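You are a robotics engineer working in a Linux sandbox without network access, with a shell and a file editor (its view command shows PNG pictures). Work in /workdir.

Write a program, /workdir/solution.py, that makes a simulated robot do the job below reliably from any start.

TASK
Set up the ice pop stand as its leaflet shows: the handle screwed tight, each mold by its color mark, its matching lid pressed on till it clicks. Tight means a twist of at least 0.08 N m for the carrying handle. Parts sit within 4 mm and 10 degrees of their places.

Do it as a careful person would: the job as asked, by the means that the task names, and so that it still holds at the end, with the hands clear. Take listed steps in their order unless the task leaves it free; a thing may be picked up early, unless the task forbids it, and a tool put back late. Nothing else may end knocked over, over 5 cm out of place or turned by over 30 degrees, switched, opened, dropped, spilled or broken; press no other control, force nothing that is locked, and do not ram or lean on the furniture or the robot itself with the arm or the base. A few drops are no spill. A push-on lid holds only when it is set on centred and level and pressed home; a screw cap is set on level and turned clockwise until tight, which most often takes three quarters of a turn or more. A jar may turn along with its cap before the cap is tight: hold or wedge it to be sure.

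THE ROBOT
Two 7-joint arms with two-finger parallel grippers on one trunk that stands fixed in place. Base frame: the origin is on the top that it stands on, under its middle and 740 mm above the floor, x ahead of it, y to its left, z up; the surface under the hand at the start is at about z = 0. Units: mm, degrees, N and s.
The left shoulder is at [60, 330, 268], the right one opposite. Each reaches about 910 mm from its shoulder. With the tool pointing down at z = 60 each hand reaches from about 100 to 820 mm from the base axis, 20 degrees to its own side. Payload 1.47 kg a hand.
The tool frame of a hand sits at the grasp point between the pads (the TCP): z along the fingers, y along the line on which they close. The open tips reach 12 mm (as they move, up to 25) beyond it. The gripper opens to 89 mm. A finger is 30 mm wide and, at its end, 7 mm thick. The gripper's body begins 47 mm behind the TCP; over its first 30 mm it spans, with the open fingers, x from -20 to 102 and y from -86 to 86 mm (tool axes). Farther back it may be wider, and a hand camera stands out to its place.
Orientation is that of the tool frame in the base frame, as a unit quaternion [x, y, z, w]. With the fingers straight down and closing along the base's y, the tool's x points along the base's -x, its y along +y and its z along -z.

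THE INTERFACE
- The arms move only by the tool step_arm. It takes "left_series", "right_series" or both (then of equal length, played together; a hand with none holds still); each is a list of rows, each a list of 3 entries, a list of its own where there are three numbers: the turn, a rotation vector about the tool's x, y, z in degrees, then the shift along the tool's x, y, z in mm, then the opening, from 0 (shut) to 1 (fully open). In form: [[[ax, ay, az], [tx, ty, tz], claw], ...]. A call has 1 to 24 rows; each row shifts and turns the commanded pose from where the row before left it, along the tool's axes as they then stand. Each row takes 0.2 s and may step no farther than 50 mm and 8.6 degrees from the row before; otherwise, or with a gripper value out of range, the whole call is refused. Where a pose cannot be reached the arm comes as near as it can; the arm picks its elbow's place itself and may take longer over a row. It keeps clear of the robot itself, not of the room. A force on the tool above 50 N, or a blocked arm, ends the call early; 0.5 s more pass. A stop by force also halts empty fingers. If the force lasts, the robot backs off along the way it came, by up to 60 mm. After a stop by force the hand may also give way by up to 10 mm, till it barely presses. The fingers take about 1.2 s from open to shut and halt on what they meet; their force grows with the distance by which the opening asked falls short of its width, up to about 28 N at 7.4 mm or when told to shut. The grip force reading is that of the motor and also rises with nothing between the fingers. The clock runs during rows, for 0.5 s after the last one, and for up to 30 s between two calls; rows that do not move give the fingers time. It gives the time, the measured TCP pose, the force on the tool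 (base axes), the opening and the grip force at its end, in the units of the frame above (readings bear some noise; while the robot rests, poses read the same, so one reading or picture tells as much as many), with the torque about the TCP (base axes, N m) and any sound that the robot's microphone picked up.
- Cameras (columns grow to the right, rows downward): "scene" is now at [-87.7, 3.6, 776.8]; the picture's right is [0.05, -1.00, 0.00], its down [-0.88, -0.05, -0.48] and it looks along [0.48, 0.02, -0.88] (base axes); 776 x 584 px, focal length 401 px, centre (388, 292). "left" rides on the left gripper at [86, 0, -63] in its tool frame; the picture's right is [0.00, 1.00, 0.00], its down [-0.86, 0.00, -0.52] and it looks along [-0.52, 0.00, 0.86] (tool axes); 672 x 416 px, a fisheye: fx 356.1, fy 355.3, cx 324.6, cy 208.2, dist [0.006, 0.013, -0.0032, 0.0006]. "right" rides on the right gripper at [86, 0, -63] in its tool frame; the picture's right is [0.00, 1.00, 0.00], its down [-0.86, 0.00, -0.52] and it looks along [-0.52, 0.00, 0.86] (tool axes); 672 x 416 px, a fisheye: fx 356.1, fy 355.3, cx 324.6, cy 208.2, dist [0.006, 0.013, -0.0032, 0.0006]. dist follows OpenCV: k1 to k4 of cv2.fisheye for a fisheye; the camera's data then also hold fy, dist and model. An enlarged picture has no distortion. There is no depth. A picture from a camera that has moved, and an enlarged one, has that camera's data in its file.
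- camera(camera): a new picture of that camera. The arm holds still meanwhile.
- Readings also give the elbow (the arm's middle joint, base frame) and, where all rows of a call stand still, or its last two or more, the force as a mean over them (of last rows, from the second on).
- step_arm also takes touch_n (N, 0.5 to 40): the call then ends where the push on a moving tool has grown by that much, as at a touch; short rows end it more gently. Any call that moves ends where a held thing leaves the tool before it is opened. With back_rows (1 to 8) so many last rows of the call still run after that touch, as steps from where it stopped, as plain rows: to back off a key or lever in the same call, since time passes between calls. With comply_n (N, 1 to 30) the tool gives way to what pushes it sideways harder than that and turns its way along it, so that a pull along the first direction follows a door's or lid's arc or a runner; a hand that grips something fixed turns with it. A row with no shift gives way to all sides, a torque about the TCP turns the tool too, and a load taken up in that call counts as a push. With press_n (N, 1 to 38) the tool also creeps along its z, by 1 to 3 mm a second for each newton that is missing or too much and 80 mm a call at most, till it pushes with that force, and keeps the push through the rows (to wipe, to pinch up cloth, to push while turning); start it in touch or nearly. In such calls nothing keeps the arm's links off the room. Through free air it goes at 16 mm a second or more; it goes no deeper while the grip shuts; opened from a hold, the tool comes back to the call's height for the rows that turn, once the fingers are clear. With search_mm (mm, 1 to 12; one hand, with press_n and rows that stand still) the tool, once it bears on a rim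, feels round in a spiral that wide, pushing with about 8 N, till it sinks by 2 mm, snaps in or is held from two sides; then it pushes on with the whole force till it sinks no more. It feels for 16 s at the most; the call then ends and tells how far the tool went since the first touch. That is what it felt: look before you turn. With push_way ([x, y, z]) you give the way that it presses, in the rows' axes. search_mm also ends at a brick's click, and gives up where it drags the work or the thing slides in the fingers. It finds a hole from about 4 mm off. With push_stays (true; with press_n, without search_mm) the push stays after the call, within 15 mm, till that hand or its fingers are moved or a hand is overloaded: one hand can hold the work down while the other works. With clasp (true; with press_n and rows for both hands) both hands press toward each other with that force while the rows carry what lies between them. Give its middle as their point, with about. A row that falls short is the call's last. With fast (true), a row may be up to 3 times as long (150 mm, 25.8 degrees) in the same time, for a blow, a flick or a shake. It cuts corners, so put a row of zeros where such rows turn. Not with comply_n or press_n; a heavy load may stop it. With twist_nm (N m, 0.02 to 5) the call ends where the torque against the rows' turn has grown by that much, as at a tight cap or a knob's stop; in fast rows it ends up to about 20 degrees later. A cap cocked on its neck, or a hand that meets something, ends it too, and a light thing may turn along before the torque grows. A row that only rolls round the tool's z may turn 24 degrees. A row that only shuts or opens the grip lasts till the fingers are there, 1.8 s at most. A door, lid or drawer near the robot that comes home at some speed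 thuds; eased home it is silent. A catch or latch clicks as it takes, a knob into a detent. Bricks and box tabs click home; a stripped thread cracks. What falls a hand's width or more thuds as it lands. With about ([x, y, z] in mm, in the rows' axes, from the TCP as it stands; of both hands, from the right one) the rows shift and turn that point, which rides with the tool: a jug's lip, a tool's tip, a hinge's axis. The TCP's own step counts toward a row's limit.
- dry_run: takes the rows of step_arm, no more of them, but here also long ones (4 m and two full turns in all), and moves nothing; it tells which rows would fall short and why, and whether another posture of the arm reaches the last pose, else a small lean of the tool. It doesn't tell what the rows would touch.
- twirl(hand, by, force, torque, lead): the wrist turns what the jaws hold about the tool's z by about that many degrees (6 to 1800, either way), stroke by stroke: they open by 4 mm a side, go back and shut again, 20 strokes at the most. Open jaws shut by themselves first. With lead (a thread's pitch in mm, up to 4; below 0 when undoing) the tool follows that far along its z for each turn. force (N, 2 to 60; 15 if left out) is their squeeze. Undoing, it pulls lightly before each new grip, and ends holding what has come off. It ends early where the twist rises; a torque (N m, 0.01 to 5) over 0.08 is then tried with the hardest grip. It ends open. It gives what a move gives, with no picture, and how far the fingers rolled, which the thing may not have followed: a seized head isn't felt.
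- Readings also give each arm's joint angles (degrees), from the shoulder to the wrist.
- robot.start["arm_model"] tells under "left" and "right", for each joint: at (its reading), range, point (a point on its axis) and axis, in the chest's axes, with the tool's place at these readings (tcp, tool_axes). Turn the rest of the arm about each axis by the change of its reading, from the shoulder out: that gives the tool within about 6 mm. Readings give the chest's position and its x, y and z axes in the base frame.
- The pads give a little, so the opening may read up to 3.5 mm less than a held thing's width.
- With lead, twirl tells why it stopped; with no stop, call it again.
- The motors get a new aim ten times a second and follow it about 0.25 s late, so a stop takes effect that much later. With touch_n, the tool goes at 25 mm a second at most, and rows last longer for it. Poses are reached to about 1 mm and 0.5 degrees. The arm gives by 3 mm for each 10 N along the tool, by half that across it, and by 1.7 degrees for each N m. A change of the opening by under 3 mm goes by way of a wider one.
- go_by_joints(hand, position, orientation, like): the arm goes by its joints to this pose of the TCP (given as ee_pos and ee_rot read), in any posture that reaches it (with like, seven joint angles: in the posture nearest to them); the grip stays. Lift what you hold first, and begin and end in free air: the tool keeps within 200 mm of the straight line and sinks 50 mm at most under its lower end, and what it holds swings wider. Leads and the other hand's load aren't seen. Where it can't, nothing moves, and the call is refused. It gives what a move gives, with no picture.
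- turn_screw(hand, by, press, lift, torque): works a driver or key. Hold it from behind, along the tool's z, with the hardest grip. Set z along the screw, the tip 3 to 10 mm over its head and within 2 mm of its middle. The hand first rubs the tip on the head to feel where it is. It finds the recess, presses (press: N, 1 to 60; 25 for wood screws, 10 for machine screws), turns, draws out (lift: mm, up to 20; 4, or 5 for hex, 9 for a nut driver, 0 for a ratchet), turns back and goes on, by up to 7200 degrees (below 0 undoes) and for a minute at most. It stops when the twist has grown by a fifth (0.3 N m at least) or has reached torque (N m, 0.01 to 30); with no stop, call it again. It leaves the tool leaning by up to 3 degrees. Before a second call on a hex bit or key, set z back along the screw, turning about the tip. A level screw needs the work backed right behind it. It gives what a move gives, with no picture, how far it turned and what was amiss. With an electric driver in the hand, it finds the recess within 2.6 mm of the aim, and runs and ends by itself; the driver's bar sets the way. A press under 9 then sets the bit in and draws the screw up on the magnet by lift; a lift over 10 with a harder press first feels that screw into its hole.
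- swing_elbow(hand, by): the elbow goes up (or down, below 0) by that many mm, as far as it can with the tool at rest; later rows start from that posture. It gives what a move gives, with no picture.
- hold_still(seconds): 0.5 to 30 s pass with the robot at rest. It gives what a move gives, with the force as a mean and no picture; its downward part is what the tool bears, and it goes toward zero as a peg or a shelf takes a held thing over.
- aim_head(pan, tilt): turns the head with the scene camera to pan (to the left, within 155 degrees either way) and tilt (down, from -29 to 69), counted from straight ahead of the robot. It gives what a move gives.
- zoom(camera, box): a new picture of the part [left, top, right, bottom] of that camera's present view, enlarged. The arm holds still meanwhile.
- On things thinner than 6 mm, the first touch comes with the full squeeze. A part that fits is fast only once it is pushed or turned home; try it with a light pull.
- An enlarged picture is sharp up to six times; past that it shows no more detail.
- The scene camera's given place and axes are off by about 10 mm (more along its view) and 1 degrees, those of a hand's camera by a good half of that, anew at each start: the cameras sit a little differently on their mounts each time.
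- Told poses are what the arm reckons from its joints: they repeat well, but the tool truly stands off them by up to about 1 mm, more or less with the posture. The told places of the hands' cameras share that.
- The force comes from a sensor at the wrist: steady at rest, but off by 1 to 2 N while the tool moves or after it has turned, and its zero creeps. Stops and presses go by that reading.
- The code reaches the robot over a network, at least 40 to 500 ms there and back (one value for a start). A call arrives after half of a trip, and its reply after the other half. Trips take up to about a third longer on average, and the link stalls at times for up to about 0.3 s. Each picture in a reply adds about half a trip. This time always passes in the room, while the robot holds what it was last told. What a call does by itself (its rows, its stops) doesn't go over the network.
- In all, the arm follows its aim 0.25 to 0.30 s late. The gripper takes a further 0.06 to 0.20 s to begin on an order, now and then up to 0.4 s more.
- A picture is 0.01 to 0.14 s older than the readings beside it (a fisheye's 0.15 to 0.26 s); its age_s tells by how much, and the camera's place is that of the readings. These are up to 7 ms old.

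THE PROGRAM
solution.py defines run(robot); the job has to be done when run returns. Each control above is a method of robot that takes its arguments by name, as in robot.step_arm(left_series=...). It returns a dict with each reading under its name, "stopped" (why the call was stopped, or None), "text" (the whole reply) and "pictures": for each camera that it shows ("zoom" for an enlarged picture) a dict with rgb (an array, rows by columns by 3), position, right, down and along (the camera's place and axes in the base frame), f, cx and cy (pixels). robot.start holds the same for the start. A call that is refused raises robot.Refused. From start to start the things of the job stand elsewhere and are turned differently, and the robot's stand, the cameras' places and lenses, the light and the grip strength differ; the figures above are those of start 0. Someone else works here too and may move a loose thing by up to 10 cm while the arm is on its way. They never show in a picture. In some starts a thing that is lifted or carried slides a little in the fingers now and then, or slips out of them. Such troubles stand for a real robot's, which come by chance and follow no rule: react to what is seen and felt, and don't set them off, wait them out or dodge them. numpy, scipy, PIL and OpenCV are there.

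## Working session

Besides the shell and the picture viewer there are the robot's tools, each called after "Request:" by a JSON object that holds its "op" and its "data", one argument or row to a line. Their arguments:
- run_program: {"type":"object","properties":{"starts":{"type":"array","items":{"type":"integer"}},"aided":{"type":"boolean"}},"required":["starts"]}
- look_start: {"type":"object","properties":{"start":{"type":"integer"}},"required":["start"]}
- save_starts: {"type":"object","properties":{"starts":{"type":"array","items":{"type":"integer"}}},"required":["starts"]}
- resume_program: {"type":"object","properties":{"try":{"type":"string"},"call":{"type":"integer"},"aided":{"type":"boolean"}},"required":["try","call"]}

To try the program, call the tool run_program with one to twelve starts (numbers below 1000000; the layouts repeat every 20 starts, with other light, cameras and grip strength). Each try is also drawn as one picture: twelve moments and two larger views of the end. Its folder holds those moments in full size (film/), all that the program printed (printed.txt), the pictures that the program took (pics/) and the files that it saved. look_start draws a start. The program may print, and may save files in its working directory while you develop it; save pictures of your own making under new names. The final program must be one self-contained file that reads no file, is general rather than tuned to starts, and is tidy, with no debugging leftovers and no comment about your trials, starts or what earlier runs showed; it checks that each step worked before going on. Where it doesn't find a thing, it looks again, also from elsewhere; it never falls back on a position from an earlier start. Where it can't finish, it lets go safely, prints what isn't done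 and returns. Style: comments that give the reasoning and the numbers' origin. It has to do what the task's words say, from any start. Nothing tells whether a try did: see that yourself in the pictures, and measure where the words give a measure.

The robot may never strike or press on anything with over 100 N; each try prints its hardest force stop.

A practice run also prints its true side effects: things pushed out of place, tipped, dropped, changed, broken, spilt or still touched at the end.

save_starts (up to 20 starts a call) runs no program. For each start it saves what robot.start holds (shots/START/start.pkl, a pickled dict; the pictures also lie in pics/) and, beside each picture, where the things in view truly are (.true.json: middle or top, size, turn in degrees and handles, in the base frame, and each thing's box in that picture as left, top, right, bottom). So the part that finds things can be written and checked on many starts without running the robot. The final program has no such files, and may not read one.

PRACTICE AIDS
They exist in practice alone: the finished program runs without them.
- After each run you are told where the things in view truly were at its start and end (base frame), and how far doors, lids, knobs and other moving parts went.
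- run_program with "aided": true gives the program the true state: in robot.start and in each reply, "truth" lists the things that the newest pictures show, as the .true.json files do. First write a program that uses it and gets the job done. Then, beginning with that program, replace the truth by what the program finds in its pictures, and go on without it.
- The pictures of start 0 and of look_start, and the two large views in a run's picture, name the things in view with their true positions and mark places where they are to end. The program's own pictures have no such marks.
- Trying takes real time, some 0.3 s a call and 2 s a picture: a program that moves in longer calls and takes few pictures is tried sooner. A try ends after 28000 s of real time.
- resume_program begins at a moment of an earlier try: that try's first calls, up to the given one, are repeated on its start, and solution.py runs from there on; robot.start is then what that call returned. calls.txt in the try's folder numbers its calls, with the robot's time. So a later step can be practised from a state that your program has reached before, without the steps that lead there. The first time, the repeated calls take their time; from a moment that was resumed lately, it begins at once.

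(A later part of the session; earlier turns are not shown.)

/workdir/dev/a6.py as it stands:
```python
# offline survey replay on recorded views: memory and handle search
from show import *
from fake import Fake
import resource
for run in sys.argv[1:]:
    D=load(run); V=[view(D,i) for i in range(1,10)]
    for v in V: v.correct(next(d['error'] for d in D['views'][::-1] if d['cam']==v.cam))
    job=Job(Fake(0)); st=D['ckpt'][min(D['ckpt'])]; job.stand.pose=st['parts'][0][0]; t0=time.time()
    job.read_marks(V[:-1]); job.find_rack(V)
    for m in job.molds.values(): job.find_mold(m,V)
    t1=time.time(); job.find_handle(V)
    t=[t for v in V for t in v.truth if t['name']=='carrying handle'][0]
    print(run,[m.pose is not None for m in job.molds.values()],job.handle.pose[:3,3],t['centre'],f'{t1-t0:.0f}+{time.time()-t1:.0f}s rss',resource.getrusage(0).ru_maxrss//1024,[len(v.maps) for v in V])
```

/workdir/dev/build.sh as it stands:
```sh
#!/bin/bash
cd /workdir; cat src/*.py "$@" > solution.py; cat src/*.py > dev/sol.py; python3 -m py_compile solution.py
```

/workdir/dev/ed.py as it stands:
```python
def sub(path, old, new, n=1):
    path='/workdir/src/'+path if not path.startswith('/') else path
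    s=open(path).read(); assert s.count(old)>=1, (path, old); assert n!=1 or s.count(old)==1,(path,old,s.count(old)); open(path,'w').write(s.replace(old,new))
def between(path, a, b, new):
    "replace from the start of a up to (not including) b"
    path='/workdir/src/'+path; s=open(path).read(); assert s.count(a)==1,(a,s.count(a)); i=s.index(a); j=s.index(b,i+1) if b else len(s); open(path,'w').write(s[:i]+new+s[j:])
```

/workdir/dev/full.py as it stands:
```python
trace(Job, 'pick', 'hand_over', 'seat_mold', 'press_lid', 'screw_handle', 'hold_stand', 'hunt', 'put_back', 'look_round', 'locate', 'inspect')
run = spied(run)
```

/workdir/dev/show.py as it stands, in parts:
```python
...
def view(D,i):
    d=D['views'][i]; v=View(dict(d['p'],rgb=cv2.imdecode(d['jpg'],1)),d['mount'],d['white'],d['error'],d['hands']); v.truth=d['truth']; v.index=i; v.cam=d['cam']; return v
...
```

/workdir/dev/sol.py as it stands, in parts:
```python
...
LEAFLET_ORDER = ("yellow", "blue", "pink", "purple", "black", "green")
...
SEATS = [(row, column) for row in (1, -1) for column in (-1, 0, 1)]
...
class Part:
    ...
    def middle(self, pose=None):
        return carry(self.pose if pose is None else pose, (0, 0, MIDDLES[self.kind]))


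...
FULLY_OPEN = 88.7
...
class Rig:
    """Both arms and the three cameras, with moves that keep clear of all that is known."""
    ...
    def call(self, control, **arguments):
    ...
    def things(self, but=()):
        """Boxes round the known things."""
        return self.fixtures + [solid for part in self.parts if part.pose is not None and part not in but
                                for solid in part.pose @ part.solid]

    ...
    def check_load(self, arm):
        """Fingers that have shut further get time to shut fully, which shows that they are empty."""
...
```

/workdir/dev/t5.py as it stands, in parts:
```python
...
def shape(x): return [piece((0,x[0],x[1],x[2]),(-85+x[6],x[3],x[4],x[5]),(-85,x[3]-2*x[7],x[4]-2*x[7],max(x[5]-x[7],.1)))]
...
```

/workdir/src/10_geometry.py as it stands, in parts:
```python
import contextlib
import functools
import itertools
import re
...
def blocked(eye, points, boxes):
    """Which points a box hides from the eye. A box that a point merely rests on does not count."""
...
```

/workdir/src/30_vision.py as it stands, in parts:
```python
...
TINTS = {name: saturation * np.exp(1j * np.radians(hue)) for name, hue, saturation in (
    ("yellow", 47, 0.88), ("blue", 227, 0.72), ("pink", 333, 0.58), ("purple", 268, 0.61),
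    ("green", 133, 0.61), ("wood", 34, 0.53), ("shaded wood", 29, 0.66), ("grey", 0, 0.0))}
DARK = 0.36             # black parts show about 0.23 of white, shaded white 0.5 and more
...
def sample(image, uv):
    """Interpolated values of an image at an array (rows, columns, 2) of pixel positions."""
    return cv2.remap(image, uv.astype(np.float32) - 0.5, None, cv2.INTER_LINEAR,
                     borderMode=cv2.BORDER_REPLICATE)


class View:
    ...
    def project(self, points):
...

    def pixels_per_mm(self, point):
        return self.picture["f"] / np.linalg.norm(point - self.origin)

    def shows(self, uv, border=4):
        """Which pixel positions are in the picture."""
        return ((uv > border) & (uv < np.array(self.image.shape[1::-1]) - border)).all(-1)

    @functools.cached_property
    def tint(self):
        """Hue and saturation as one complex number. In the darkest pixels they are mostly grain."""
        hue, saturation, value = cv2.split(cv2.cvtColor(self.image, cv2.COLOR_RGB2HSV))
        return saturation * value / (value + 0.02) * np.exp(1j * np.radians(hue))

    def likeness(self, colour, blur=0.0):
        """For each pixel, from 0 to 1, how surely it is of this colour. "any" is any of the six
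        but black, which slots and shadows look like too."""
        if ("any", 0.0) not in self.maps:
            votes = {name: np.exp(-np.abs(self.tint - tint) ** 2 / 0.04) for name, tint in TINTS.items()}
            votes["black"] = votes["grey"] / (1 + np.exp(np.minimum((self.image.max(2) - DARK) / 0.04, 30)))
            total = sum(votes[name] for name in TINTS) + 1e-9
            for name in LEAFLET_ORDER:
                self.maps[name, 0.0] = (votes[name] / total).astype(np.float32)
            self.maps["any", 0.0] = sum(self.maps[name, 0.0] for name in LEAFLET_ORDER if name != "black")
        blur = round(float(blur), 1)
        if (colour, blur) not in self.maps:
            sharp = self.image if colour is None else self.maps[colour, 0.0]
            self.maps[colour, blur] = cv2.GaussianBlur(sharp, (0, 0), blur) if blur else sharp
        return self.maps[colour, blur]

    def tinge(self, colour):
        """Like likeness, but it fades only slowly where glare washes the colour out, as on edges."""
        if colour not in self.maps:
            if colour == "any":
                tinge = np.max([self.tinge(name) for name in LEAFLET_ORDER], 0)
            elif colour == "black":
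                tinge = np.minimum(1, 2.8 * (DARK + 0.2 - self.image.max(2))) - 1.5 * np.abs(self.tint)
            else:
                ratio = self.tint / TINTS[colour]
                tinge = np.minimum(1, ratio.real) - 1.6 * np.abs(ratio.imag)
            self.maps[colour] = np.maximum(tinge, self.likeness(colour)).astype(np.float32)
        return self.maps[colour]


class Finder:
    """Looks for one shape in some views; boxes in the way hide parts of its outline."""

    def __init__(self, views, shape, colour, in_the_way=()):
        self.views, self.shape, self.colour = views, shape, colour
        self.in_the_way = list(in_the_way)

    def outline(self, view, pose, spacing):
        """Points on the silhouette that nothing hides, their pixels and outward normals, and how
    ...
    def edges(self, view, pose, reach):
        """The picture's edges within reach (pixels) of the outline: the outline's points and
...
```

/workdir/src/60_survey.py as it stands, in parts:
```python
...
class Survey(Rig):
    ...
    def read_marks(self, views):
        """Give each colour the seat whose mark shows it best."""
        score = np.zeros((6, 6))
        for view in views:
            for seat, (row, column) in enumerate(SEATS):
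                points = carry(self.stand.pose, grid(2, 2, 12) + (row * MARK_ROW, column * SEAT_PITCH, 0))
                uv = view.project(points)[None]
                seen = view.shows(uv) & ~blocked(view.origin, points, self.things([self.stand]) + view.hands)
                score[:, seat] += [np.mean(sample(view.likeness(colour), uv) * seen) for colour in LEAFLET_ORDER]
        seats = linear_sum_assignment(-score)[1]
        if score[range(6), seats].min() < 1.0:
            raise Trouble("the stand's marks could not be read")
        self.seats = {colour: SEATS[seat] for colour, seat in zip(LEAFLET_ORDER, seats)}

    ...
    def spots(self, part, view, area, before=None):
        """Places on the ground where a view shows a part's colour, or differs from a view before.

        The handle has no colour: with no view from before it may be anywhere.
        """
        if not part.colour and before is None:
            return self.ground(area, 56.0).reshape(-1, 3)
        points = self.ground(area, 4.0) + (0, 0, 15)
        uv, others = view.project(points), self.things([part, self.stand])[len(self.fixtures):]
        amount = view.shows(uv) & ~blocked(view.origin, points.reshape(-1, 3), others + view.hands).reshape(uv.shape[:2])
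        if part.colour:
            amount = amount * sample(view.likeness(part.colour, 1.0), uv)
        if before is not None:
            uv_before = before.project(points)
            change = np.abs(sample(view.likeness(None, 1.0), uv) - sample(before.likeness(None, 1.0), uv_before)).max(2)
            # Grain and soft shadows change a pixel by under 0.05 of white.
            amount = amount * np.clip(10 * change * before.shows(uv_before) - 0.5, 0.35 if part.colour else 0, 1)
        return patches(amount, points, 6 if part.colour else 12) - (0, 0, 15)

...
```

```bash
cd /workdir/dev && python3 - <<'EOF'
from ed import *
between('30_vision.py','    @functools.cached_property','class Finder:','''    def tint(self):
        """Hue and saturation as one complex number. In the darkest pixels they are mostly grain."""
        hue, saturation, value = cv2.split(cv2.cvtColor(self.image, cv2.COLOR_RGB2HSV))
        return saturation * value / (value + 0.02) * np.exp(1j * np.radians(hue))

    def shares(self):
        """For each colour and pixel, from 0 to 1, how surely it is of that colour. "any" is any
        of the six but black, which slots and shadows look like too."""
        tint = self.tint()
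        votes = {name: np.exp(-np.abs(tint - TINTS[name]) ** 2 / 0.04, dtype=np.float32) for name in TINTS}
        total = sum(votes.values()) + 1e-9
        votes["any"] = sum(votes[name] for name in LEAFLET_ORDER if name != "black")
        votes["black"] = votes["grey"] / (1 + np.exp(np.minimum((self.image.max(2) - DARK) / 0.04, 30)))
        return {name: votes[name] / total for name in (*LEAFLET_ORDER, "any")}

    def maps_of(self, colour):
        """The maps made for a colour. They are large, so only one colour's are kept."""
        if colour not in self.maps:
            self.maps = {colour: {}}
        return self.maps[colour]

    def likeness(self, colour, blur):
        """A colour's share or, for None, the picture itself, blurred."""
        maps = self.maps_of(colour)
        if blur not in maps:
            maps[blur] = cv2.GaussianBlur(self.shares()[colour] if colour else self.image, (0, 0), blur)
        return maps[blur]

    def tinge(self, colour):
        """Like a colour's share, but it fades only slowly where glare washes it out, as on edges."""
        maps = self.maps_of(colour)
        if "tinge" not in maps:
            tint, tinge = self.tint(), self.shares()[colour]
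            for name in LEAFLET_ORDER if colour == "any" else (colour,):
                if name == "black":
                    more = np.minimum(1, 2.8 * (DARK + 0.2 - self.image.max(2))) - 1.5 * np.abs(tint)
                else:
                    more = np.minimum(1, (tint / TINTS[name]).real) - 1.6 * np.abs((tint / TINTS[name]).imag)
                tinge = np.maximum(tinge, more, dtype=np.float32)
            maps["tinge"] = tinge
        return maps["tinge"]


''')
sub('10_geometry.py','import functools\n','')
sub('60_survey.py','''            for seat, (row, column) in enumerate(SEATS):
''','''            shares = view.shares()
            for seat, (row, column) in enumerate(SEATS):
''')
sub('60_survey.py','sample(view.likeness(colour), uv) * seen','sample(shares[colour], uv) * seen')
sub('60_survey.py','''        uv, others = view.project(points), self.things([part, self.stand])[len(self.fixtures):]
        amount = view.shows(uv) & ~blocked(view.origin, points.reshape(-1, 3), others + view.hands).reshape(uv.shape[:2])
''','''        uv = view.project(points)
        amount = view.shows(uv)
        for solid in self.things([part, self.stand])[len(self.fixtures):] + view.hands:
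            amount &= ~blocked(view.origin, points.reshape(-1, 3), [solid]).reshape(amount.shape)
''')
EOF
bash build.sh; python3 a6.py 017_start108 017_start109; cat stats.py | head -30
```

```text
017_start108 [True, True, True, True, True, True] [ 458.5  -167.79    9.35] [459.0, -168.0, 82.0] 25+16s rss 311 [1, 1, 1, 1, 1, 1, 1, 1, 1]
017_start109 [True, True, True, True, True, True] [ 342.27 -213.34    9.46] [342.0, -213.0, 82.0] 24+15s rss 379 [1, 1, 1, 1, 1, 1, 1, 1, 1]
from show import *
import collections
names=dict(stand='pop stand', mold='pop mold', lid='stick lid', handle='carrying handle')
def err(kind,pose,truth):
    ts=[t for t in truth or [] if t['name']==names.get(kind)]
    if not ts: return None
    c=carry(pose,(0,0,dict(stand=-12.5,mold=-42.5,lid=-9,handle=71.5)[kind])); t=min(ts,key=lambda t:np.linalg.norm(c-t['centre']))
    return c-t['centre']
S=collections.defaultdict(list)
for run in sys.argv[1:]:
    D=load(run)
    for k,f in enumerate(D['fits']):
        if f['fn']!='fit' or f['support']<.55: continue
        f,F=finder(D,k); e0=err(f['kind'],f['pose'],F.views[-1].truth)
        if e0 is None: continue
        s,p=F.fit(*f['args'],**f['kw']); e1=err(f['kind'],p,F.views[-1].truth)
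        v=F.views[-1]; los=p[:3,3]-v.origin; los/=np.linalg.norm(los)
        S[f['kind'],v.cam,len(F.views),tuple(f['args'][1])].append((f['support'],s,np.linalg.norm(e0),np.linalg.norm(e1),e0@los,e1@los))
for k,v in sorted(S.items()): v=np.array(v); print(k,len(v),v.mean(0),'min s',v[:,:2].min(0),'max e',v[:,2:4].max(0))
```

```bash
cd /workdir && cat > dev/drop.py <<'EOF'

# ---- dev: drop each chosen part once, somewhere on its way -------------------
DROP = dict(kinds=('handle', 'mold', 'lid'), done=set(), rng=None, chance=1.0, left={})
_play = Rig.play
def _dropping_play(self, arm, poses, **options):
    poses, part = list(poses), arm.load
    if DROP['rng'] is None: DROP['rng'] = np.random.default_rng(int(abs(self.cameras['left'].white.sum()) * 1000))
    rng = DROP['rng']
    if part and not options and part.kind in DROP['kinds'] and part.name not in DROP['done'] and len(poses) >= 3:
        if part.name not in DROP['left']:
            DROP['left'][part.name] = int(rng.integers(4, dict(handle=12, mold=38, lid=14)[part.kind])) if rng.random() < DROP['chance'] else 9999
        n = DROP['left'][part.name]
        if n <= len(poses):
            DROP['done'].add(part.name)
            _play(self, arm, poses[:max(n, 1)])
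            print(f"DROP {part.name} from {part.middle()}")
            for opening in (min(1.0, (arm.width + 9) / FULLY_OPEN), 0.0):
                self.call('step_arm', **{f'{arm.side}_series': [[[0, 0, 0], [0, 0, 0], opening]]})
            self.check_load(arm)
            return _play(self, arm, poses[max(n, 1) - 1:])
        DROP['left'][part.name] -= len(poses)
    return _play(self, arm, poses, **options)
Rig.play = _dropping_play
EOF
bash dev/build.sh dev/spy.py dev/full.py
```

```text
(no output)
```

Request:
{"op": "run_program", "data": {
  "starts": [107,108,109,104],
  "aided": true
}}

```text
start 107: the program ran to its end; ended at 637 s after 245 calls; force stops 0; side effects: pop mold green is still touched; picture: runs/019_start107/film.png
truly, at the start (base frame, mm): pop stand middle [200.0, 103.0, 25.0], turned -99.0 degrees; pop mold middle [218.0, 302.0, 21.0], turned -89.0 degrees; pop mold middle [343.0, 305.0, 21.0], turned -89.0 degrees; pop mold middle [276.0, 389.0, 21.0], turned -89.0 degrees; pop mold middle [391.0, 392.0, 21.0], turned -89.0 degrees; pop mold middle [236.0, -70.0, 21.0], turned -90.0 degrees; pop mold middle [321.0, -156.0, 21.0], turned -90.0 degrees; stick lid middle [360.0, 183.0, 71.0], turned -90.0 degrees; stick lid middle [360.0, 107.0, 71.0], turned -90.0 degrees; stick lid middle [360.0, 31.0, 71.0], turned -90.0 degrees; stick lid middle [428.0, 183.0, 71.0], turned -90.0 degrees; stick lid middle [428.0, 107.0, 71.0], turned -90.0 degrees; stick lid middle [428.0, 31.0, 71.0], turned -90.0 degrees; carrying handle middle [380.0, -125.0, 82.0], turned -94.0 degrees; ice pop leaflet middle [574.0, 98.0, 133.0], turned -91.0 degrees; lid rack middle [399.0, 107.0, 40.0], turned -90.0 degrees
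truly, at the end (base frame, mm): pop stand middle [200.0, 103.0, 25.0], turned -99.0 degrees; pop mold middle [159.0, 43.0, 50.0], turned -97.0 degrees; pop mold middle [221.0, 34.0, 50.0], turned 82.0 degrees; pop mold middle [193.0, 180.0, 230.0], turned -131.0 degrees; pop mold middle [232.0, 99.0, 50.0], turned 81.0 degrees; pop mold middle [169.0, 107.0, 50.0], turned -97.0 degrees; pop mold middle [242.0, 164.0, 50.0], turned 81.0 degrees; stick lid middle [360.0, 183.0, 71.0], turned -90.0 degrees; stick lid middle [360.0, 107.0, 71.0], turned -90.0 degrees; stick lid middle [360.0, 31.0, 71.0], turned -90.0 degrees; stick lid middle [428.0, 183.0, 71.0], turned -90.0 degrees; stick lid middle [428.0, 107.0, 71.0], turned -90.0 degrees; stick lid middle [428.0, 31.0, 71.0], turned -90.0 degrees; carrying handle middle [200.0, 103.0, 109.0], turned -97.0 degrees; lid rack middle [399.0, 107.0, 40.0], turned -90.0 degrees; mold board middle [305.0, 347.0, 16.0], turned -89.0 degrees
50/49 0.2s
[178 t483] seat_mold right 
   fit70 stand any v49(r1) s1.00 [199.9 102.5  37.3] h-9 err[-0.1 -0.5 -0.2] tilt 0/0 0.2s
   fit71 mold purple v49(r2) s0.91 [155.9  42.6 191.4] h-9 err[ 0.2 -0.7 -0.1] tilt 1/1 0.3s
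   fit72 mold purple v50(r1) s0.99 [158.7  42.2  92.3] h-8 err[-0.1 -1.  -0.2] tilt 0/0 0.1s
[189 t504] pick black mold
   fit73 mold black v51(l1) s0.99 [194.9 -70.2  22.5] h-0 err[ 1.3 -0.2  0.5] tilt 89/89 0.2s
   fit74 mold black v52(l1) s0.98 [193.8 -69.9  21.9] h-0 err[ 0.2 -0.1 -0.1] tilt 89/89 0.2s
[199 t526] hand_over left
   fit75 mold black v54(r2) s0.71 [319.  104.3 234. ] h90 err[ 0.2 -0.4  0.7] tilt 38/38 0.2s
   fit76 mold black v54(r2) s0.71 [319.  104.3 234. ] h90 err[ 0.2 -0.4  0.7] tilt 38/38 0.8s
[211 t558] seat_mold right 
   fit77 stand any v56(r1) s1.00 [200.1 102.4  37.3] h-9 err[ 0.1 -0.6 -0.2] tilt 0/0 0.2s
   fit78 mold black v56(r2) s0.81 [164.7 107.3 192.8] h-10 err[-0.7 -0.3  0.3] tilt 1/1 0.3s
   fit79 mold black v57(r1) s1.00 [168.1 106.6  92.5] h-7 err[ 0.1 -0.6  0. ] tilt 1/0 0.1s
[221 t578] pick green mold
   fit80 mold green v58(l1) s1.00 [234.3 388.9  22.6] h1 err[0.7 0.7 0.6] tilt 89/89 0.2s
   fit81 mold green v59(l1) s1.00 [234.3 388.7  22.3] h1 err[0.8 0.6 0.3] tilt 89/89 0.2s
[232 t602] hand_over left
   fit82 mold green v61(r2) s0.88 [318.6 176.2 225.9] h90 err[-0.2 -0.4  0.5] tilt 52/51 0.2s
   [245 t637] step_arm right [191.9 173.1 279.4] F[ 1.7 -0.4  1.5] w45.5  right hand out of reach, approached as far as the arm can: row 9 (row 9: the arm would meet the other arm; short by 4.0 mm and 8.0 degrees)
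Trouble: the right arm fell short: None.
[245 t637] look_round
Trouble: the right arm has no clear way.
[245 t637] look_round
Trouble: the right arm has no clear way.
[245 t637] put_back right
Trouble: the right arm has no clear way.
[245 t637] put_back right
Trouble: the right arm has no clear way.
[245 t637] put_back right
Trouble: the right arm has no clear way.
[245 t637] put_back right
Trouble: the right arm has no clear way.
[245 t637] put_back right
Trouble: the right arm has no clear way.
[245 t637] put_back right
Trouble: the right arm has no clear way.
[245 t637] put_back right
Trouble: the right arm has no clear way.
[245 t637] put_back right
Trouble: the right arm has no clear way.
[245 t637] put_back right
Trouble: the right arm has no clear way.
Not done: green mold, yellow lid, blue lid, pink lid, purple lid, black lid, green lid
END calls 245 views 62 t 637 cpu 83 real 961 rss 302

start 108: the program ran to its end; ended at 1767 s after 601 calls; force stops 0; side effects: none; picture: runs/019_start108/film.png
truly, at the start (base frame, mm): pop stand middle [293.0, 6.0, 25.0], turned -89.0 degrees; pop mold middle [272.0, 187.0, 21.0], turned -88.0 degrees; pop mold middle [397.0, 192.0, 21.0], turned -88.0 degrees; pop mold middle [329.0, 276.0, 21.0], turned -88.0 degrees; pop mold middle [444.0, 280.0, 21.0], turned -88.0 degrees; pop mold middle [286.0, -170.0, 21.0], turned -90.0 degrees; pop mold middle [371.0, -256.0, 21.0], turned -90.0 degrees; stick lid middle [410.0, 83.0, 71.0], turned -90.0 degrees; stick lid middle [410.0, 7.0, 71.0], turned -90.0 degrees; stick lid middle [410.0, -69.0, 71.0], turned -90.0 degrees; stick lid middle [478.0, 83.0, 71.0], turned -90.0 degrees; stick lid middle [478.0, 7.0, 71.0], turned -90.0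 degrees; stick lid middle [478.0, -69.0, 71.0], turned -90.0 degrees; carrying handle middle [459.0, -168.0, 82.0], turned -90.0 degrees; handle board middle [374.0, -213.0, 16.0], turned -90.0 degrees; lid rack middle [449.0, 7.0, 40.0], turned -90.0 degrees
truly, at the end (base frame, mm): pop stand middle [294.0, 6.0, 25.0], turned -89.0 degrees; pop mold middle [262.0, -60.0, 50.0], turned -89.0 degrees; pop mold middle [327.0, -60.0, 50.0], turned 89.0 degrees; pop mold middle [376.0, 90.0, 31.0], turned -9.0 degrees; pop mold middle [325.0, 7.0, 50.0], turned 90.0 degrees; pop mold middle [262.0, 6.0, 50.0], turned -89.0 degrees; pop mold middle [325.0, 71.0, 50.0], turned 91.0 degrees; stick lid middle [410.0, 83.0, 71.0], turned -90.0 degrees; stick lid middle [325.0, 71.0, 83.0], turned -89.0 degrees; stick lid middle [262.0, 6.0, 83.0], turned 90.0 degrees; stick lid middle [327.0, -60.0, 83.0], turned 89.0 degrees; stick lid middle [262.0, -60.0, 83.0], turned -88.0 degrees; stick lid middle [325.0, 7.0, 83.0], turned 91.0 degrees; carrying handle middle [294.0, 6.0, 109.0], turned 45.0 degrees; mold board middle [358.0, 234.0, 16.0], turned -88.0 degrees; handle board middle [374.0, -213.0, 16.0], turned -90.0 degrees
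/0 0.1s
[580 t1716] pick black lid
   fit518 lid black v208(r1) s0.86 [409.2 -69.5  79.1] h-0 err[-0.7 -0.5 -0.9] tilt 1/0 0.2s
   fit519 lid black v209(r1) s0.99 [409.3 -69.1  78.9] h-0 err[-0.6 -0.2 -1.1] tilt 1/0 0.2s
[592 t1745] press_lid right 
   fit520 stand any v210(r1) s0.73 [293.6   5.3  37.2] h1 err[-0.4 -0.7 -0.3] tilt 0/0 0.1s
   fit521 stand any v210(r1) s0.73 [293.6   5.3  37.2] h1 err[-0.4 -0.7 -0.3] tilt 0/0 0.2s
   fit522 lid black v210(r1) s0.74 [256.2   5.  209.6] h-179 err[ 1.3  0.  -1.4] tilt 1/0 0.2s
   fit523 lid black v210(r1) s0.73 [256.    5.  209.9] h-179 err[ 1.3  0.  -1.1] tilt 2/0 0.4s
   fit524 mold black v210(r1) s0.84 [262.5   5.1  92.7] h0 err[0.5 0.1 0.2] tilt 0/0 0.0s
   [595 t1756] step_arm right [260.9   5.9 127.9] F[-0.3 -0.4  0.1] w22.0 stopped in row 22 (right hand): TOUCH heard: snap
   fit525 lid black v211(r1) s0.73 [262.7   5.7  91.9] h0 err[ 1.  -0.2 -0.1] tilt 2/0 0.2s
   fit526 lid black v211(r1) s0.73 [262.7   5.7  91.9] h0 err[ 1.  -0.2 -0.1] tilt 2/0 0.2s
[598 t1759] inspect
[598 t1759] look_round
   fit527 rack any v212(s1) s0.76 [292.3   5.4  37. ] h1  0.4s
   fit528 rack green v212(s1) s0.76 [443.6   8.3  79.6] h1  0.1s
   fit529 mold green v212(s1) s0.33 [357.3 120.8  15.9] h43 err[-1.1 -4.6  0.6] tilt 112/81 0.0s
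   fit530 mold green v212(s1) s0.33 [356.9 120.6  15.9] h45 err[ 0.1 -4.   0.6] tilt 112/81 0.1s
   fit531 mold green v212(s1) s0.38 [411.7 106.6  91.8] h-89 err[ 36.5 -25.9  59.7] tilt 89/81 0.1s
   fit532 lid green v212(s1) s0.72 [409.2  83.2  79. ] h1 err[-0.7  0.2 -1. ] tilt 1/0 0.0s
   fit533 lid green v212(s1) s0.78 [409.2  83.2  79. ] h-0 err[-0.7  0.2 -1. ] tilt 1/0 0.0s
   fit534 handle None v213(s1) s0.94 [292.4   5.7  36.9] h1 err[-1.7 -0.5 -0.6] tilt 0/0 0.0s
   fit535 lid yellow v213(s1) s0.74 [326.1 -59.8  92.4] h-2 err[-0.7  0.2  0.4] tilt 1/0 0.1s
   fit536 lid yellow v213(s1) s0.85 [326.2 -59.8  92.5] h2 err[-0.6  0.2  0.5] tilt 1/0 0.1s
   fit537 lid blue v213(s1) s0.89 [324.9   7.1  92.7] h0 err[-0.2  0.1  0.7] tilt 1/0 0.1s
   fit538 lid pink v213(s1) s0.72 [324.5  70.4  92. ] h1 err[-0.3 -0.6 -0. ] tilt 1/0 0.1s
   fit539 lid pink v213(s1) s0.74 [324.3  70.4  91.9] h4 err[-0.5 -0.5 -0.1] tilt 1/0 0.1s
   fit540 lid purple v213(s1) s0.78 [260.9 -60.1  92.2] h2 err[-0.8 -0.1  0.2] tilt 1/0 0.1s
   fit541 lid black v213(s1) s0.80 [261.3   5.4  92.4] h0 err[-0.6 -0.6  0.4] tilt 1/0 0.1s
Not done: green mold, green lid
END calls 601 views 214 t 1765 cpu 385 real 3124 rss 354

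start 109: the program ran to its end; ended at 1129 s after 418 calls; force stops 0; side effects: none; picture: runs/019_start109/film.png
truly, at the start (base frame, mm): pop stand middle [203.0, -7.0, 25.0], turned -90.0 degrees; pop mold middle [182.0, 203.0, 21.0], turned -90.0 degrees; pop mold middle [307.0, 204.0, 21.0], turned -90.0 degrees; pop mold middle [241.0, 289.0, 21.0], turned -90.0 degrees; pop mold middle [356.0, 290.0, 21.0], turned -90.0 degrees; pop mold middle [180.0, -182.0, 21.0], turned -87.0 degrees; pop mold middle [269.0, -264.0, 21.0], turned -87.0 degrees; stick lid middle [310.0, 83.0, 71.0], turned -90.0 degrees; stick lid middle [310.0, 7.0, 71.0], turned -90.0 degrees; stick lid middle [310.0, -69.0, 71.0], turned -90.0 degrees; stick lid middle [378.0, 83.0, 71.0], turned -90.0 degrees; stick lid middle [378.0, 7.0, 71.0], turned -90.0 degrees; stick lid middle [378.0, -69.0, 71.0], turned -90.0 degrees; carrying handle middle [342.0, -213.0, 82.0], turned -140.0 degrees; ice pop leaflet middle [536.0, -11.0, 133.0], turned -90.0 degrees; lid rack middle [349.0, 7.0, 40.0], turned -90.0 degrees
truly, at the end (base frame, mm): pop stand middle [203.0, -7.0, 25.0], turned -90.0 degrees; pop mold middle [169.0, -74.0, 50.0], turned -91.0 degrees; pop mold middle [235.0, -74.0, 50.0], turned 90.0 degrees; pop mold middle [170.0, 60.0, 50.0], turned 90.0 degrees; pop mold middle [234.0, -7.0, 50.0], turned 89.0 degrees; pop mold middle [170.0, -7.0, 50.0], turned -91.0 degrees; pop mold middle [236.0, 59.0, 50.0], turned 90.0 degrees; stick lid middle [170.0, 60.0, 83.0], turned 90.0 degrees; stick lid middle [236.0, 59.0, 83.0], turned -91.0 degrees; stick lid middle [170.0, -7.0, 83.0], turned 89.0 degrees; stick lid middle [235.0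, -74.0, 83.0], turned 90.0 degrees; stick lid middle [169.0, -74.0, 83.0], turned -92.0 degrees; stick lid middle [234.0, -7.0, 83.0], turned 90.0 degrees; carrying handle middle [203.0, -7.0, 109.0], turned -139.0 degrees; mold board middle [269.0, 246.0, 16.0], turned -90.0 degrees; handle board middle [269.0, -221.0, 16.0], turned -87.0 degrees
. ] tilt 1/0 0.1s
[380 t1033] pick black lid
   fit172 lid black v99(r1) s0.84 [309.4 -68.9  79.6] h0 err[-0.5  0.1 -0.3] tilt 0/0 0.2s
   fit173 lid black v100(r1) s0.97 [309.5 -68.8  79.4] h0 err[-0.5  0.2 -0.6] tilt 0/0 0.2s
[391 t1062] press_lid right 
   fit174 stand any v101(r1) s1.00 [202.5  -7.1  37.2] h-0 err[-0.5 -0.1 -0.3] tilt 0/0 0.1s
   fit175 lid black v101(r1) s0.74 [164.   -8.4 208.6] h179 err[ 1.1 -0.5 -0.4] tilt 1/0 0.1s
   fit176 lid black v101(r1) s0.75 [163.9  -8.4 208.9] h180 err[ 1.1 -0.5 -0.1] tilt 2/0 0.4s
   fit177 mold black v101(r1) s0.85 [170.2  -7.6  92.8] h-1 err[ 0.1 -0.5  0.3] tilt 0/0 0.0s
   [394 t1073] step_arm right [169.6  -7.6 128.9] F[ 1.7 -0.4  0.1] w22.0 stopped in row 22 (right hand): TOUCH heard: snap
   fit178 lid black v102(r1) s0.80 [170.4  -6.7  91.8] h-2 err[ 0.7  0.1 -0.2] tilt 2/0 0.1s
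[397 t1077] pick green lid
   fit179 lid green v103(l1) s1.00 [308.5  82.7  79.5] h0 err[-1.5 -0.3 -0.5] tilt 0/0 0.2s
   fit180 lid green v104(l1) s0.93 [309.4  82.4  79.3] h2 err[-0.6 -0.6 -0.7] tilt 0/0 0.2s
[409 t1108] press_lid left 
   fit181 stand any v105(l1) s0.99 [201.2  -7.6  37.2] h-0 err[-1.8 -0.6 -0.3] tilt 0/0 0.1s
   fit182 lid green v105(l1) s0.88 [166.8  59.2 208.6] h178 err[-0.1 -0.9 -1.4] tilt 1/1 0.1s
   fit183 mold green v105(l1) s0.88 [169.8  59.9  92.7] h-0 err[-2.3 -0.1  0.2] tilt 0/0 0.0s
   [412 t1119] step_arm left [167.9  59.5 128.6] F[0.  0.2 1.1] w22.4 stopped in row 22 (left hand): TOUCH heard: snap
   fit184 lid green v106(l1) s0.84 [169.2  59.2  91.4] h-0 err[-0.5 -0.8 -0.6] tilt 1/0 0.1s
[415 t1123] inspect
[415 t1123] look_round
   fit185 rack any v107(s1) s0.82 [202.2  -7.5  37.1] h-0  0.5s
   fit186 handle None v108(s1) s0.97 [201.6  -7.1  37.5] h-0 err[-0.4 -0.4 -0. ] tilt 1/0 0.0s
   fit187 lid yellow v108(s1) s0.77 [235.1 -74.6  93. ] h-0 err[ 0.2 -0.6  1. ] tilt 0/0 0.2s
   fit188 lid blue v108(s1) s0.80 [234.6  -7.1  92.7] h-1 err[ 0.6 -0.1  0.7] tilt 0/0 0.1s
   fit189 lid pink v108(s1) s0.74 [236.4  59.1  92.2] h-1 err[0.5 0.1 0.2] tilt 1/0 0.2s
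   fit190 lid pink v108(s1) s0.74 [236.4  59.1  92.2] h-1 err[0.5 0.1 0.2] tilt 1/0 0.2s
   fit191 lid purple v108(s1) s0.85 [169.6 -73.9  92.4] h-1 err[0.7 0.2 0.4] tilt 0/0 0.2s
   fit192 lid black v108(s1) s0.88 [170.1  -6.9  92.7] h-1 err[0.2 0.1 0.7] tilt 0/0 0.2s
   fit193 lid green v108(s1) s0.86 [170.4  59.6  92.5] h-0 err[ 0.5 -0.4  0.5] tilt 0/0 0.2s
All parts are fitted.
END calls 418 views 109 t 1128 cpu 121 real 1735 rss 301

start 104: the program ran to its end; ended at 977 s after 368 calls; force stops 0; side effects: none; picture: runs/019_start104/film.png
truly, at the start (base frame, mm): pop stand middle [294.0, 1.0, 25.0], turned 92.0 degrees; pop mold middle [286.0, 184.0, 21.0], turned -90.0 degrees; pop mold middle [411.0, 184.0, 21.0], turned -90.0 degrees; pop mold middle [346.0, 270.0, 21.0], turned -90.0 degrees; pop mold middle [461.0, 270.0, 21.0], turned -90.0 degrees; pop mold middle [271.0, -191.0, 21.0], turned -87.0 degrees; pop mold middle [361.0, -272.0, 21.0], turned -87.0 degrees; stick lid middle [410.0, 83.0, 71.0], turned -90.0 degrees; stick lid middle [410.0, 7.0, 71.0], turned -90.0 degrees; stick lid middle [410.0, -69.0, 71.0], turned -90.0 degrees; stick lid middle [478.0, 83.0, 71.0], turned -90.0 degrees; stick lid middle [478.0, 7.0, 71.0], turned -90.0 degrees; stick lid middle [478.0, -69.0, 71.0], turned -90.0 degrees; carrying handle middle [444.0, -217.0, 82.0], turned 72.0 degrees; lid rack middle [449.0, 7.0, 40.0], turned -90.0 degrees; ice pop leaflet middle [621.0, -2.0, 133.0], turned -90.0 degrees
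truly, at the end (base frame, mm): pop stand middle [294.0, 1.0, 25.0], turned 91.0 degrees; pop mold middle [326.0, 67.0, 50.0], turned 91.0 degrees; pop mold middle [260.0, 67.0, 50.0], turned -89.0 degrees; pop mold middle [328.0, -64.0, 50.0], turned 91.0 degrees; pop mold middle [261.0, -1.0, 50.0], turned -87.0 degrees; pop mold middle [327.0, 1.0, 50.0], turned 91.0 degrees; pop mold middle [262.0, -65.0, 50.0], turned -90.0 degrees; stick lid middle [328.0, -64.0, 83.0], turned -89.0 degrees; stick lid middle [262.0, -65.0, 83.0], turned 90.0 degrees; stick lid middle [327.0, 1.0, 83.0], turned -89.0 degrees; stick lid middle [260.0, 67.0, 83.0], turned -90.0 degrees; stick lid middle [326.0, 67.0, 83.0], turned 91.0 degrees; stick lid middle [261.0, -1.0, 83.0], turned -88.0 degrees; carrying handle middle [294.0, 1.0, 109.0], turned -151.0 degrees; mold board middle [374.0, 227.0, 16.0], turned -90.0 degrees; handle board middle [361.0, -229.0, 16.0], turned -87.0 degrees
] press_lid right 
   fit141 stand any v90(r1) s0.88 [293.7   0.7  37.2] h1 err[-0.3 -0.3 -0.3] tilt 0/0 0.2s
   fit142 lid black v90(r1) s0.74 [330.2   0.3 208.7] h0 err[-0.9  0.2 -0.3] tilt 1/0 0.2s
   fit143 lid black v90(r1) s0.52 [331.    0.3 214.6] h1 err[-3.8  0.   6.5] tilt 25/0 0.4s
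   fit144 mold black v90(r1) s0.86 [325.1   1.   92.7] h1 err[0.1 0.  0.2] tilt 0/0 0.0s
   [345 t931] step_arm right [326.5   2.  129.1] F[-0.7 -0.5  1. ] w22.1 stopped in row 22 (right hand): TOUCH heard: snap
   fit145 lid black v91(r1) s0.74 [326.3   1.1  91.8] h2 err[-1.1 -0.1 -0.2] tilt 2/0 0.1s
   fit146 lid black v91(r1) s0.72 [327.1   1.1  92.6] h2 err[-0.2 -0.2  0.7] tilt 2/0 0.2s
[348 t934] pick green lid
   fit147 lid green v92(l1) s0.94 [410.4  82.7  79.6] h2 err[ 0.6 -0.4 -0.4] tilt 1/0 0.2s
   fit148 lid green v93(l1) s0.93 [410.1  82.4  79.2] h2 err[ 0.3 -0.6 -0.8] tilt 1/0 0.2s
[358 t956] press_lid left 
   fit149 stand any v94(l1) s0.84 [294.4   0.3  37.1] h1 err[ 0.4 -0.7 -0.4] tilt 0/0 0.1s
   fit150 lid green v94(l1) s0.93 [330.6 -65.8 208.7] h-1 err[-0.6 -0.7 -1.3] tilt 1/1 0.1s
   fit151 mold green v94(l1) s0.78 [326.7 -65.1  92.5] h0 err[ 0.7 -0.1  0. ] tilt 0/0 0.0s
   [361 t967] step_arm left [329.9 -64.5 127.9] F[-0.1 -0.1  0.6] w22.4 stopped in row 22 (left hand): TOUCH heard: snap
   fit152 lid green v95(l1) s0.88 [327.5 -65.   91.6] h0 err[-0.8 -1.  -0.4] tilt 2/0 0.1s
[364 t970] inspect
[364 t970] look_round
   fit153 rack any v96(s1) s0.84 [293.8   1.   37.1] h1  0.5s
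   fit154 handle None v97(s1) s0.97 [294.    1.1  37. ] h1 err[-0.4 -0.1 -0.5] tilt 0/0 0.0s
   fit155 lid yellow v97(s1) s0.82 [259.7  67.8  91.8] h-0 err[-0.1  0.8 -0.2] tilt 1/0 0.1s
   fit156 lid blue v97(s1) s0.75 [260.9  -0.6  92. ] h2 err[ 0.1  0.4 -0. ] tilt 1/0 0.1s
   fit157 lid blue v97(s1) s0.76 [260.3  -0.6  92.6] h2 err[-0.5  0.4  0.6] tilt 1/0 0.1s
   fit158 lid pink v97(s1) s0.74 [261.4 -64.6  91.9] h-0 err[-0.4  0.4 -0.1] tilt 1/0 0.1s
   fit159 lid pink v97(s1) s0.74 [260.8 -64.5  92.7] h0 err[-1.   0.5  0.7] tilt 1/0 0.1s
   fit160 lid purple v97(s1) s0.76 [325.3  67.5  92.6] h1 err[-0.5  0.5  0.6] tilt 1/0 0.1s
   fit161 lid black v97(s1) s0.74 [326.1   1.5  93.1] h1 err[-0.9  0.5  1.1] tilt 0/0 0.1s
   fit162 lid black v97(s1) s0.74 [326.1   1.5  93.1] h1 err[-0.9  0.5  1.1] tilt 0/0 0.1s
   fit163 lid green v97(s1) s0.84 [327.1 -64.4  92.9] h0 err[-0.7 -0.4  0.9] tilt 1/0 0.1s
All parts are fitted.
END calls 368 views 98 t 975 cpu 97 real 1458 rss 302
```

```bash
cd /workdir; grep -E "Trouble|Error|heard: [^s]|hunt|put_back|locate|\] pick|hand_over" runs/019_start108/printed.txt | cut -c1-170 | sed -n 1,70p | uniq -c; echo; grep -E "Trouble|Error|heard: [^s]|hunt|put_back|locate" runs/019_start10[49]/printed.txt | cut -c1-200
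```

```text
      1 [31 t63] pick handle
      1 [64 t241] pick yellow mold
      1 [74 t262] hand_over left
      1 [97 t317] pick blue mold
      1 [106 t335] hand_over left
      1 [128 t387] pick pink mold
      1 [136 t404] hand_over right
      1 [159 t458] pick purple mold
      1 [167 t477] hand_over left
      1 [190 t535] pick black mold
      1 [198 t550] hand_over right
      1 [220 t606] pick green mold
      1 [230 t632] hand_over left
      1    [243 t666] step_arm right [293.8 156.4 224.3] F[-0.1 -0.3 -0.1] w0.0 stopped in row 11 (right hand): the held thing left the tool heard: thud
      1 Trouble: the green mold slipped out of the right hand.
      1 [247 t674] hunt green mold
      1 [248 t674] locate green mold 
      1 [254 t691] locate green mold 
      1 [266 t733] locate green mold 
      1 [272 t748] locate green mold 
      1 [277 t771] pick green mold
      1 Trouble: there is no room to take the green mold.
      1 [280 t782] hunt green mold
      1 [281 t782] locate green mold 
      1 [287 t800] locate green mold 
      1 [299 t842] locate green mold 
      1 [305 t859] locate green mold 
      1 [314 t894] locate green mold 
      1 [320 t911] locate green mold 
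      1 [326 t934] pick green mold
      1 Trouble: there is no room to take the green mold.
      1 [328 t941] hunt green mold
      1 [329 t941] locate green mold 
      1 [335 t959] locate green mold 
      1 [347 t1001] locate green mold 
      1 [353 t1018] locate green mold 
      1 [358 t1041] pick green mold
      1 Trouble: there is no room to take the green mold.
      1 [361 t1052] hunt green mold
      1 [362 t1052] locate green mold 
      1 [368 t1070] locate green mold 
      1 [380 t1114] locate green mold 
      1 [386 t1130] locate green mold 
      1 [395 t1165] locate green mold 
      1 [401 t1182] locate green mold 
      1 [407 t1207] pick green mold
      1 Trouble: there is no room to take the green mold.
      1 [409 t1219] hunt green mold
      1 [410 t1219] locate green mold 
      1 [416 t1237] locate green mold 
      1 [428 t1280] locate green mold 
      1 [434 t1295] locate green mold 
      1 [440 t1316] locate green mold 
      1 [449 t1351] locate green mold 
      1 [456 t1371] pick green mold
      1 Trouble: there is no room to take the green mold.
      1 [458 t1375] hunt green mold
      1 [459 t1375] locate green mold 
      1 [465 t1393] locate green mold 
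      1 [477 t1433] locate green mold 
      1 [483 t1449] locate green mold 
      1 [488 t1473] pick green mold
      1 Trouble: there is no room to take the green mold.
      1 [491 t1485] hunt green mold
      1 [492 t1485] locate green mold 
      1 [498 t1504] locate green mold 
      1 [510 t1546] locate green mold 
      1 [515 t1564] pick green mold
      1 Trouble: there is no room to take the green mold.
      1 [515 t1564] pick yellow lid

runs/019_start104/printed.txt:Trouble: the blue mold is no longer there.
runs/019_start104/printed.txt:[104 t337] hunt blue mold
runs/019_start104/printed.txt:[105 t337] locate blue mold 
runs/019_start109/printed.txt:Trouble: the left arm fell short: None.
runs/019_start109/printed.txt:Trouble: the fingers did not get round the black mold.
runs/019_start109/printed.txt:Trouble: the black mold slipped out of the right hand.
runs/019_start109/printed.txt:[221 t631] hunt black mold
runs/019_start109/printed.txt:[222 t631] locate black mold 
runs/019_start109/printed.txt:   [270 t765] step_arm left [320.5 237.3 202.3] F[-0.1 -0.1 -0.4] w0.0 stopped in row 14 (left hand): the held thing left the tool heard: thud
runs/019_start109/printed.txt:Trouble: the green mold slipped out of the left hand.
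runs/019_start109/printed.txt:[273 t770] hunt green mold
runs/019_start109/printed.txt:[274 t770] locate green mold 
```

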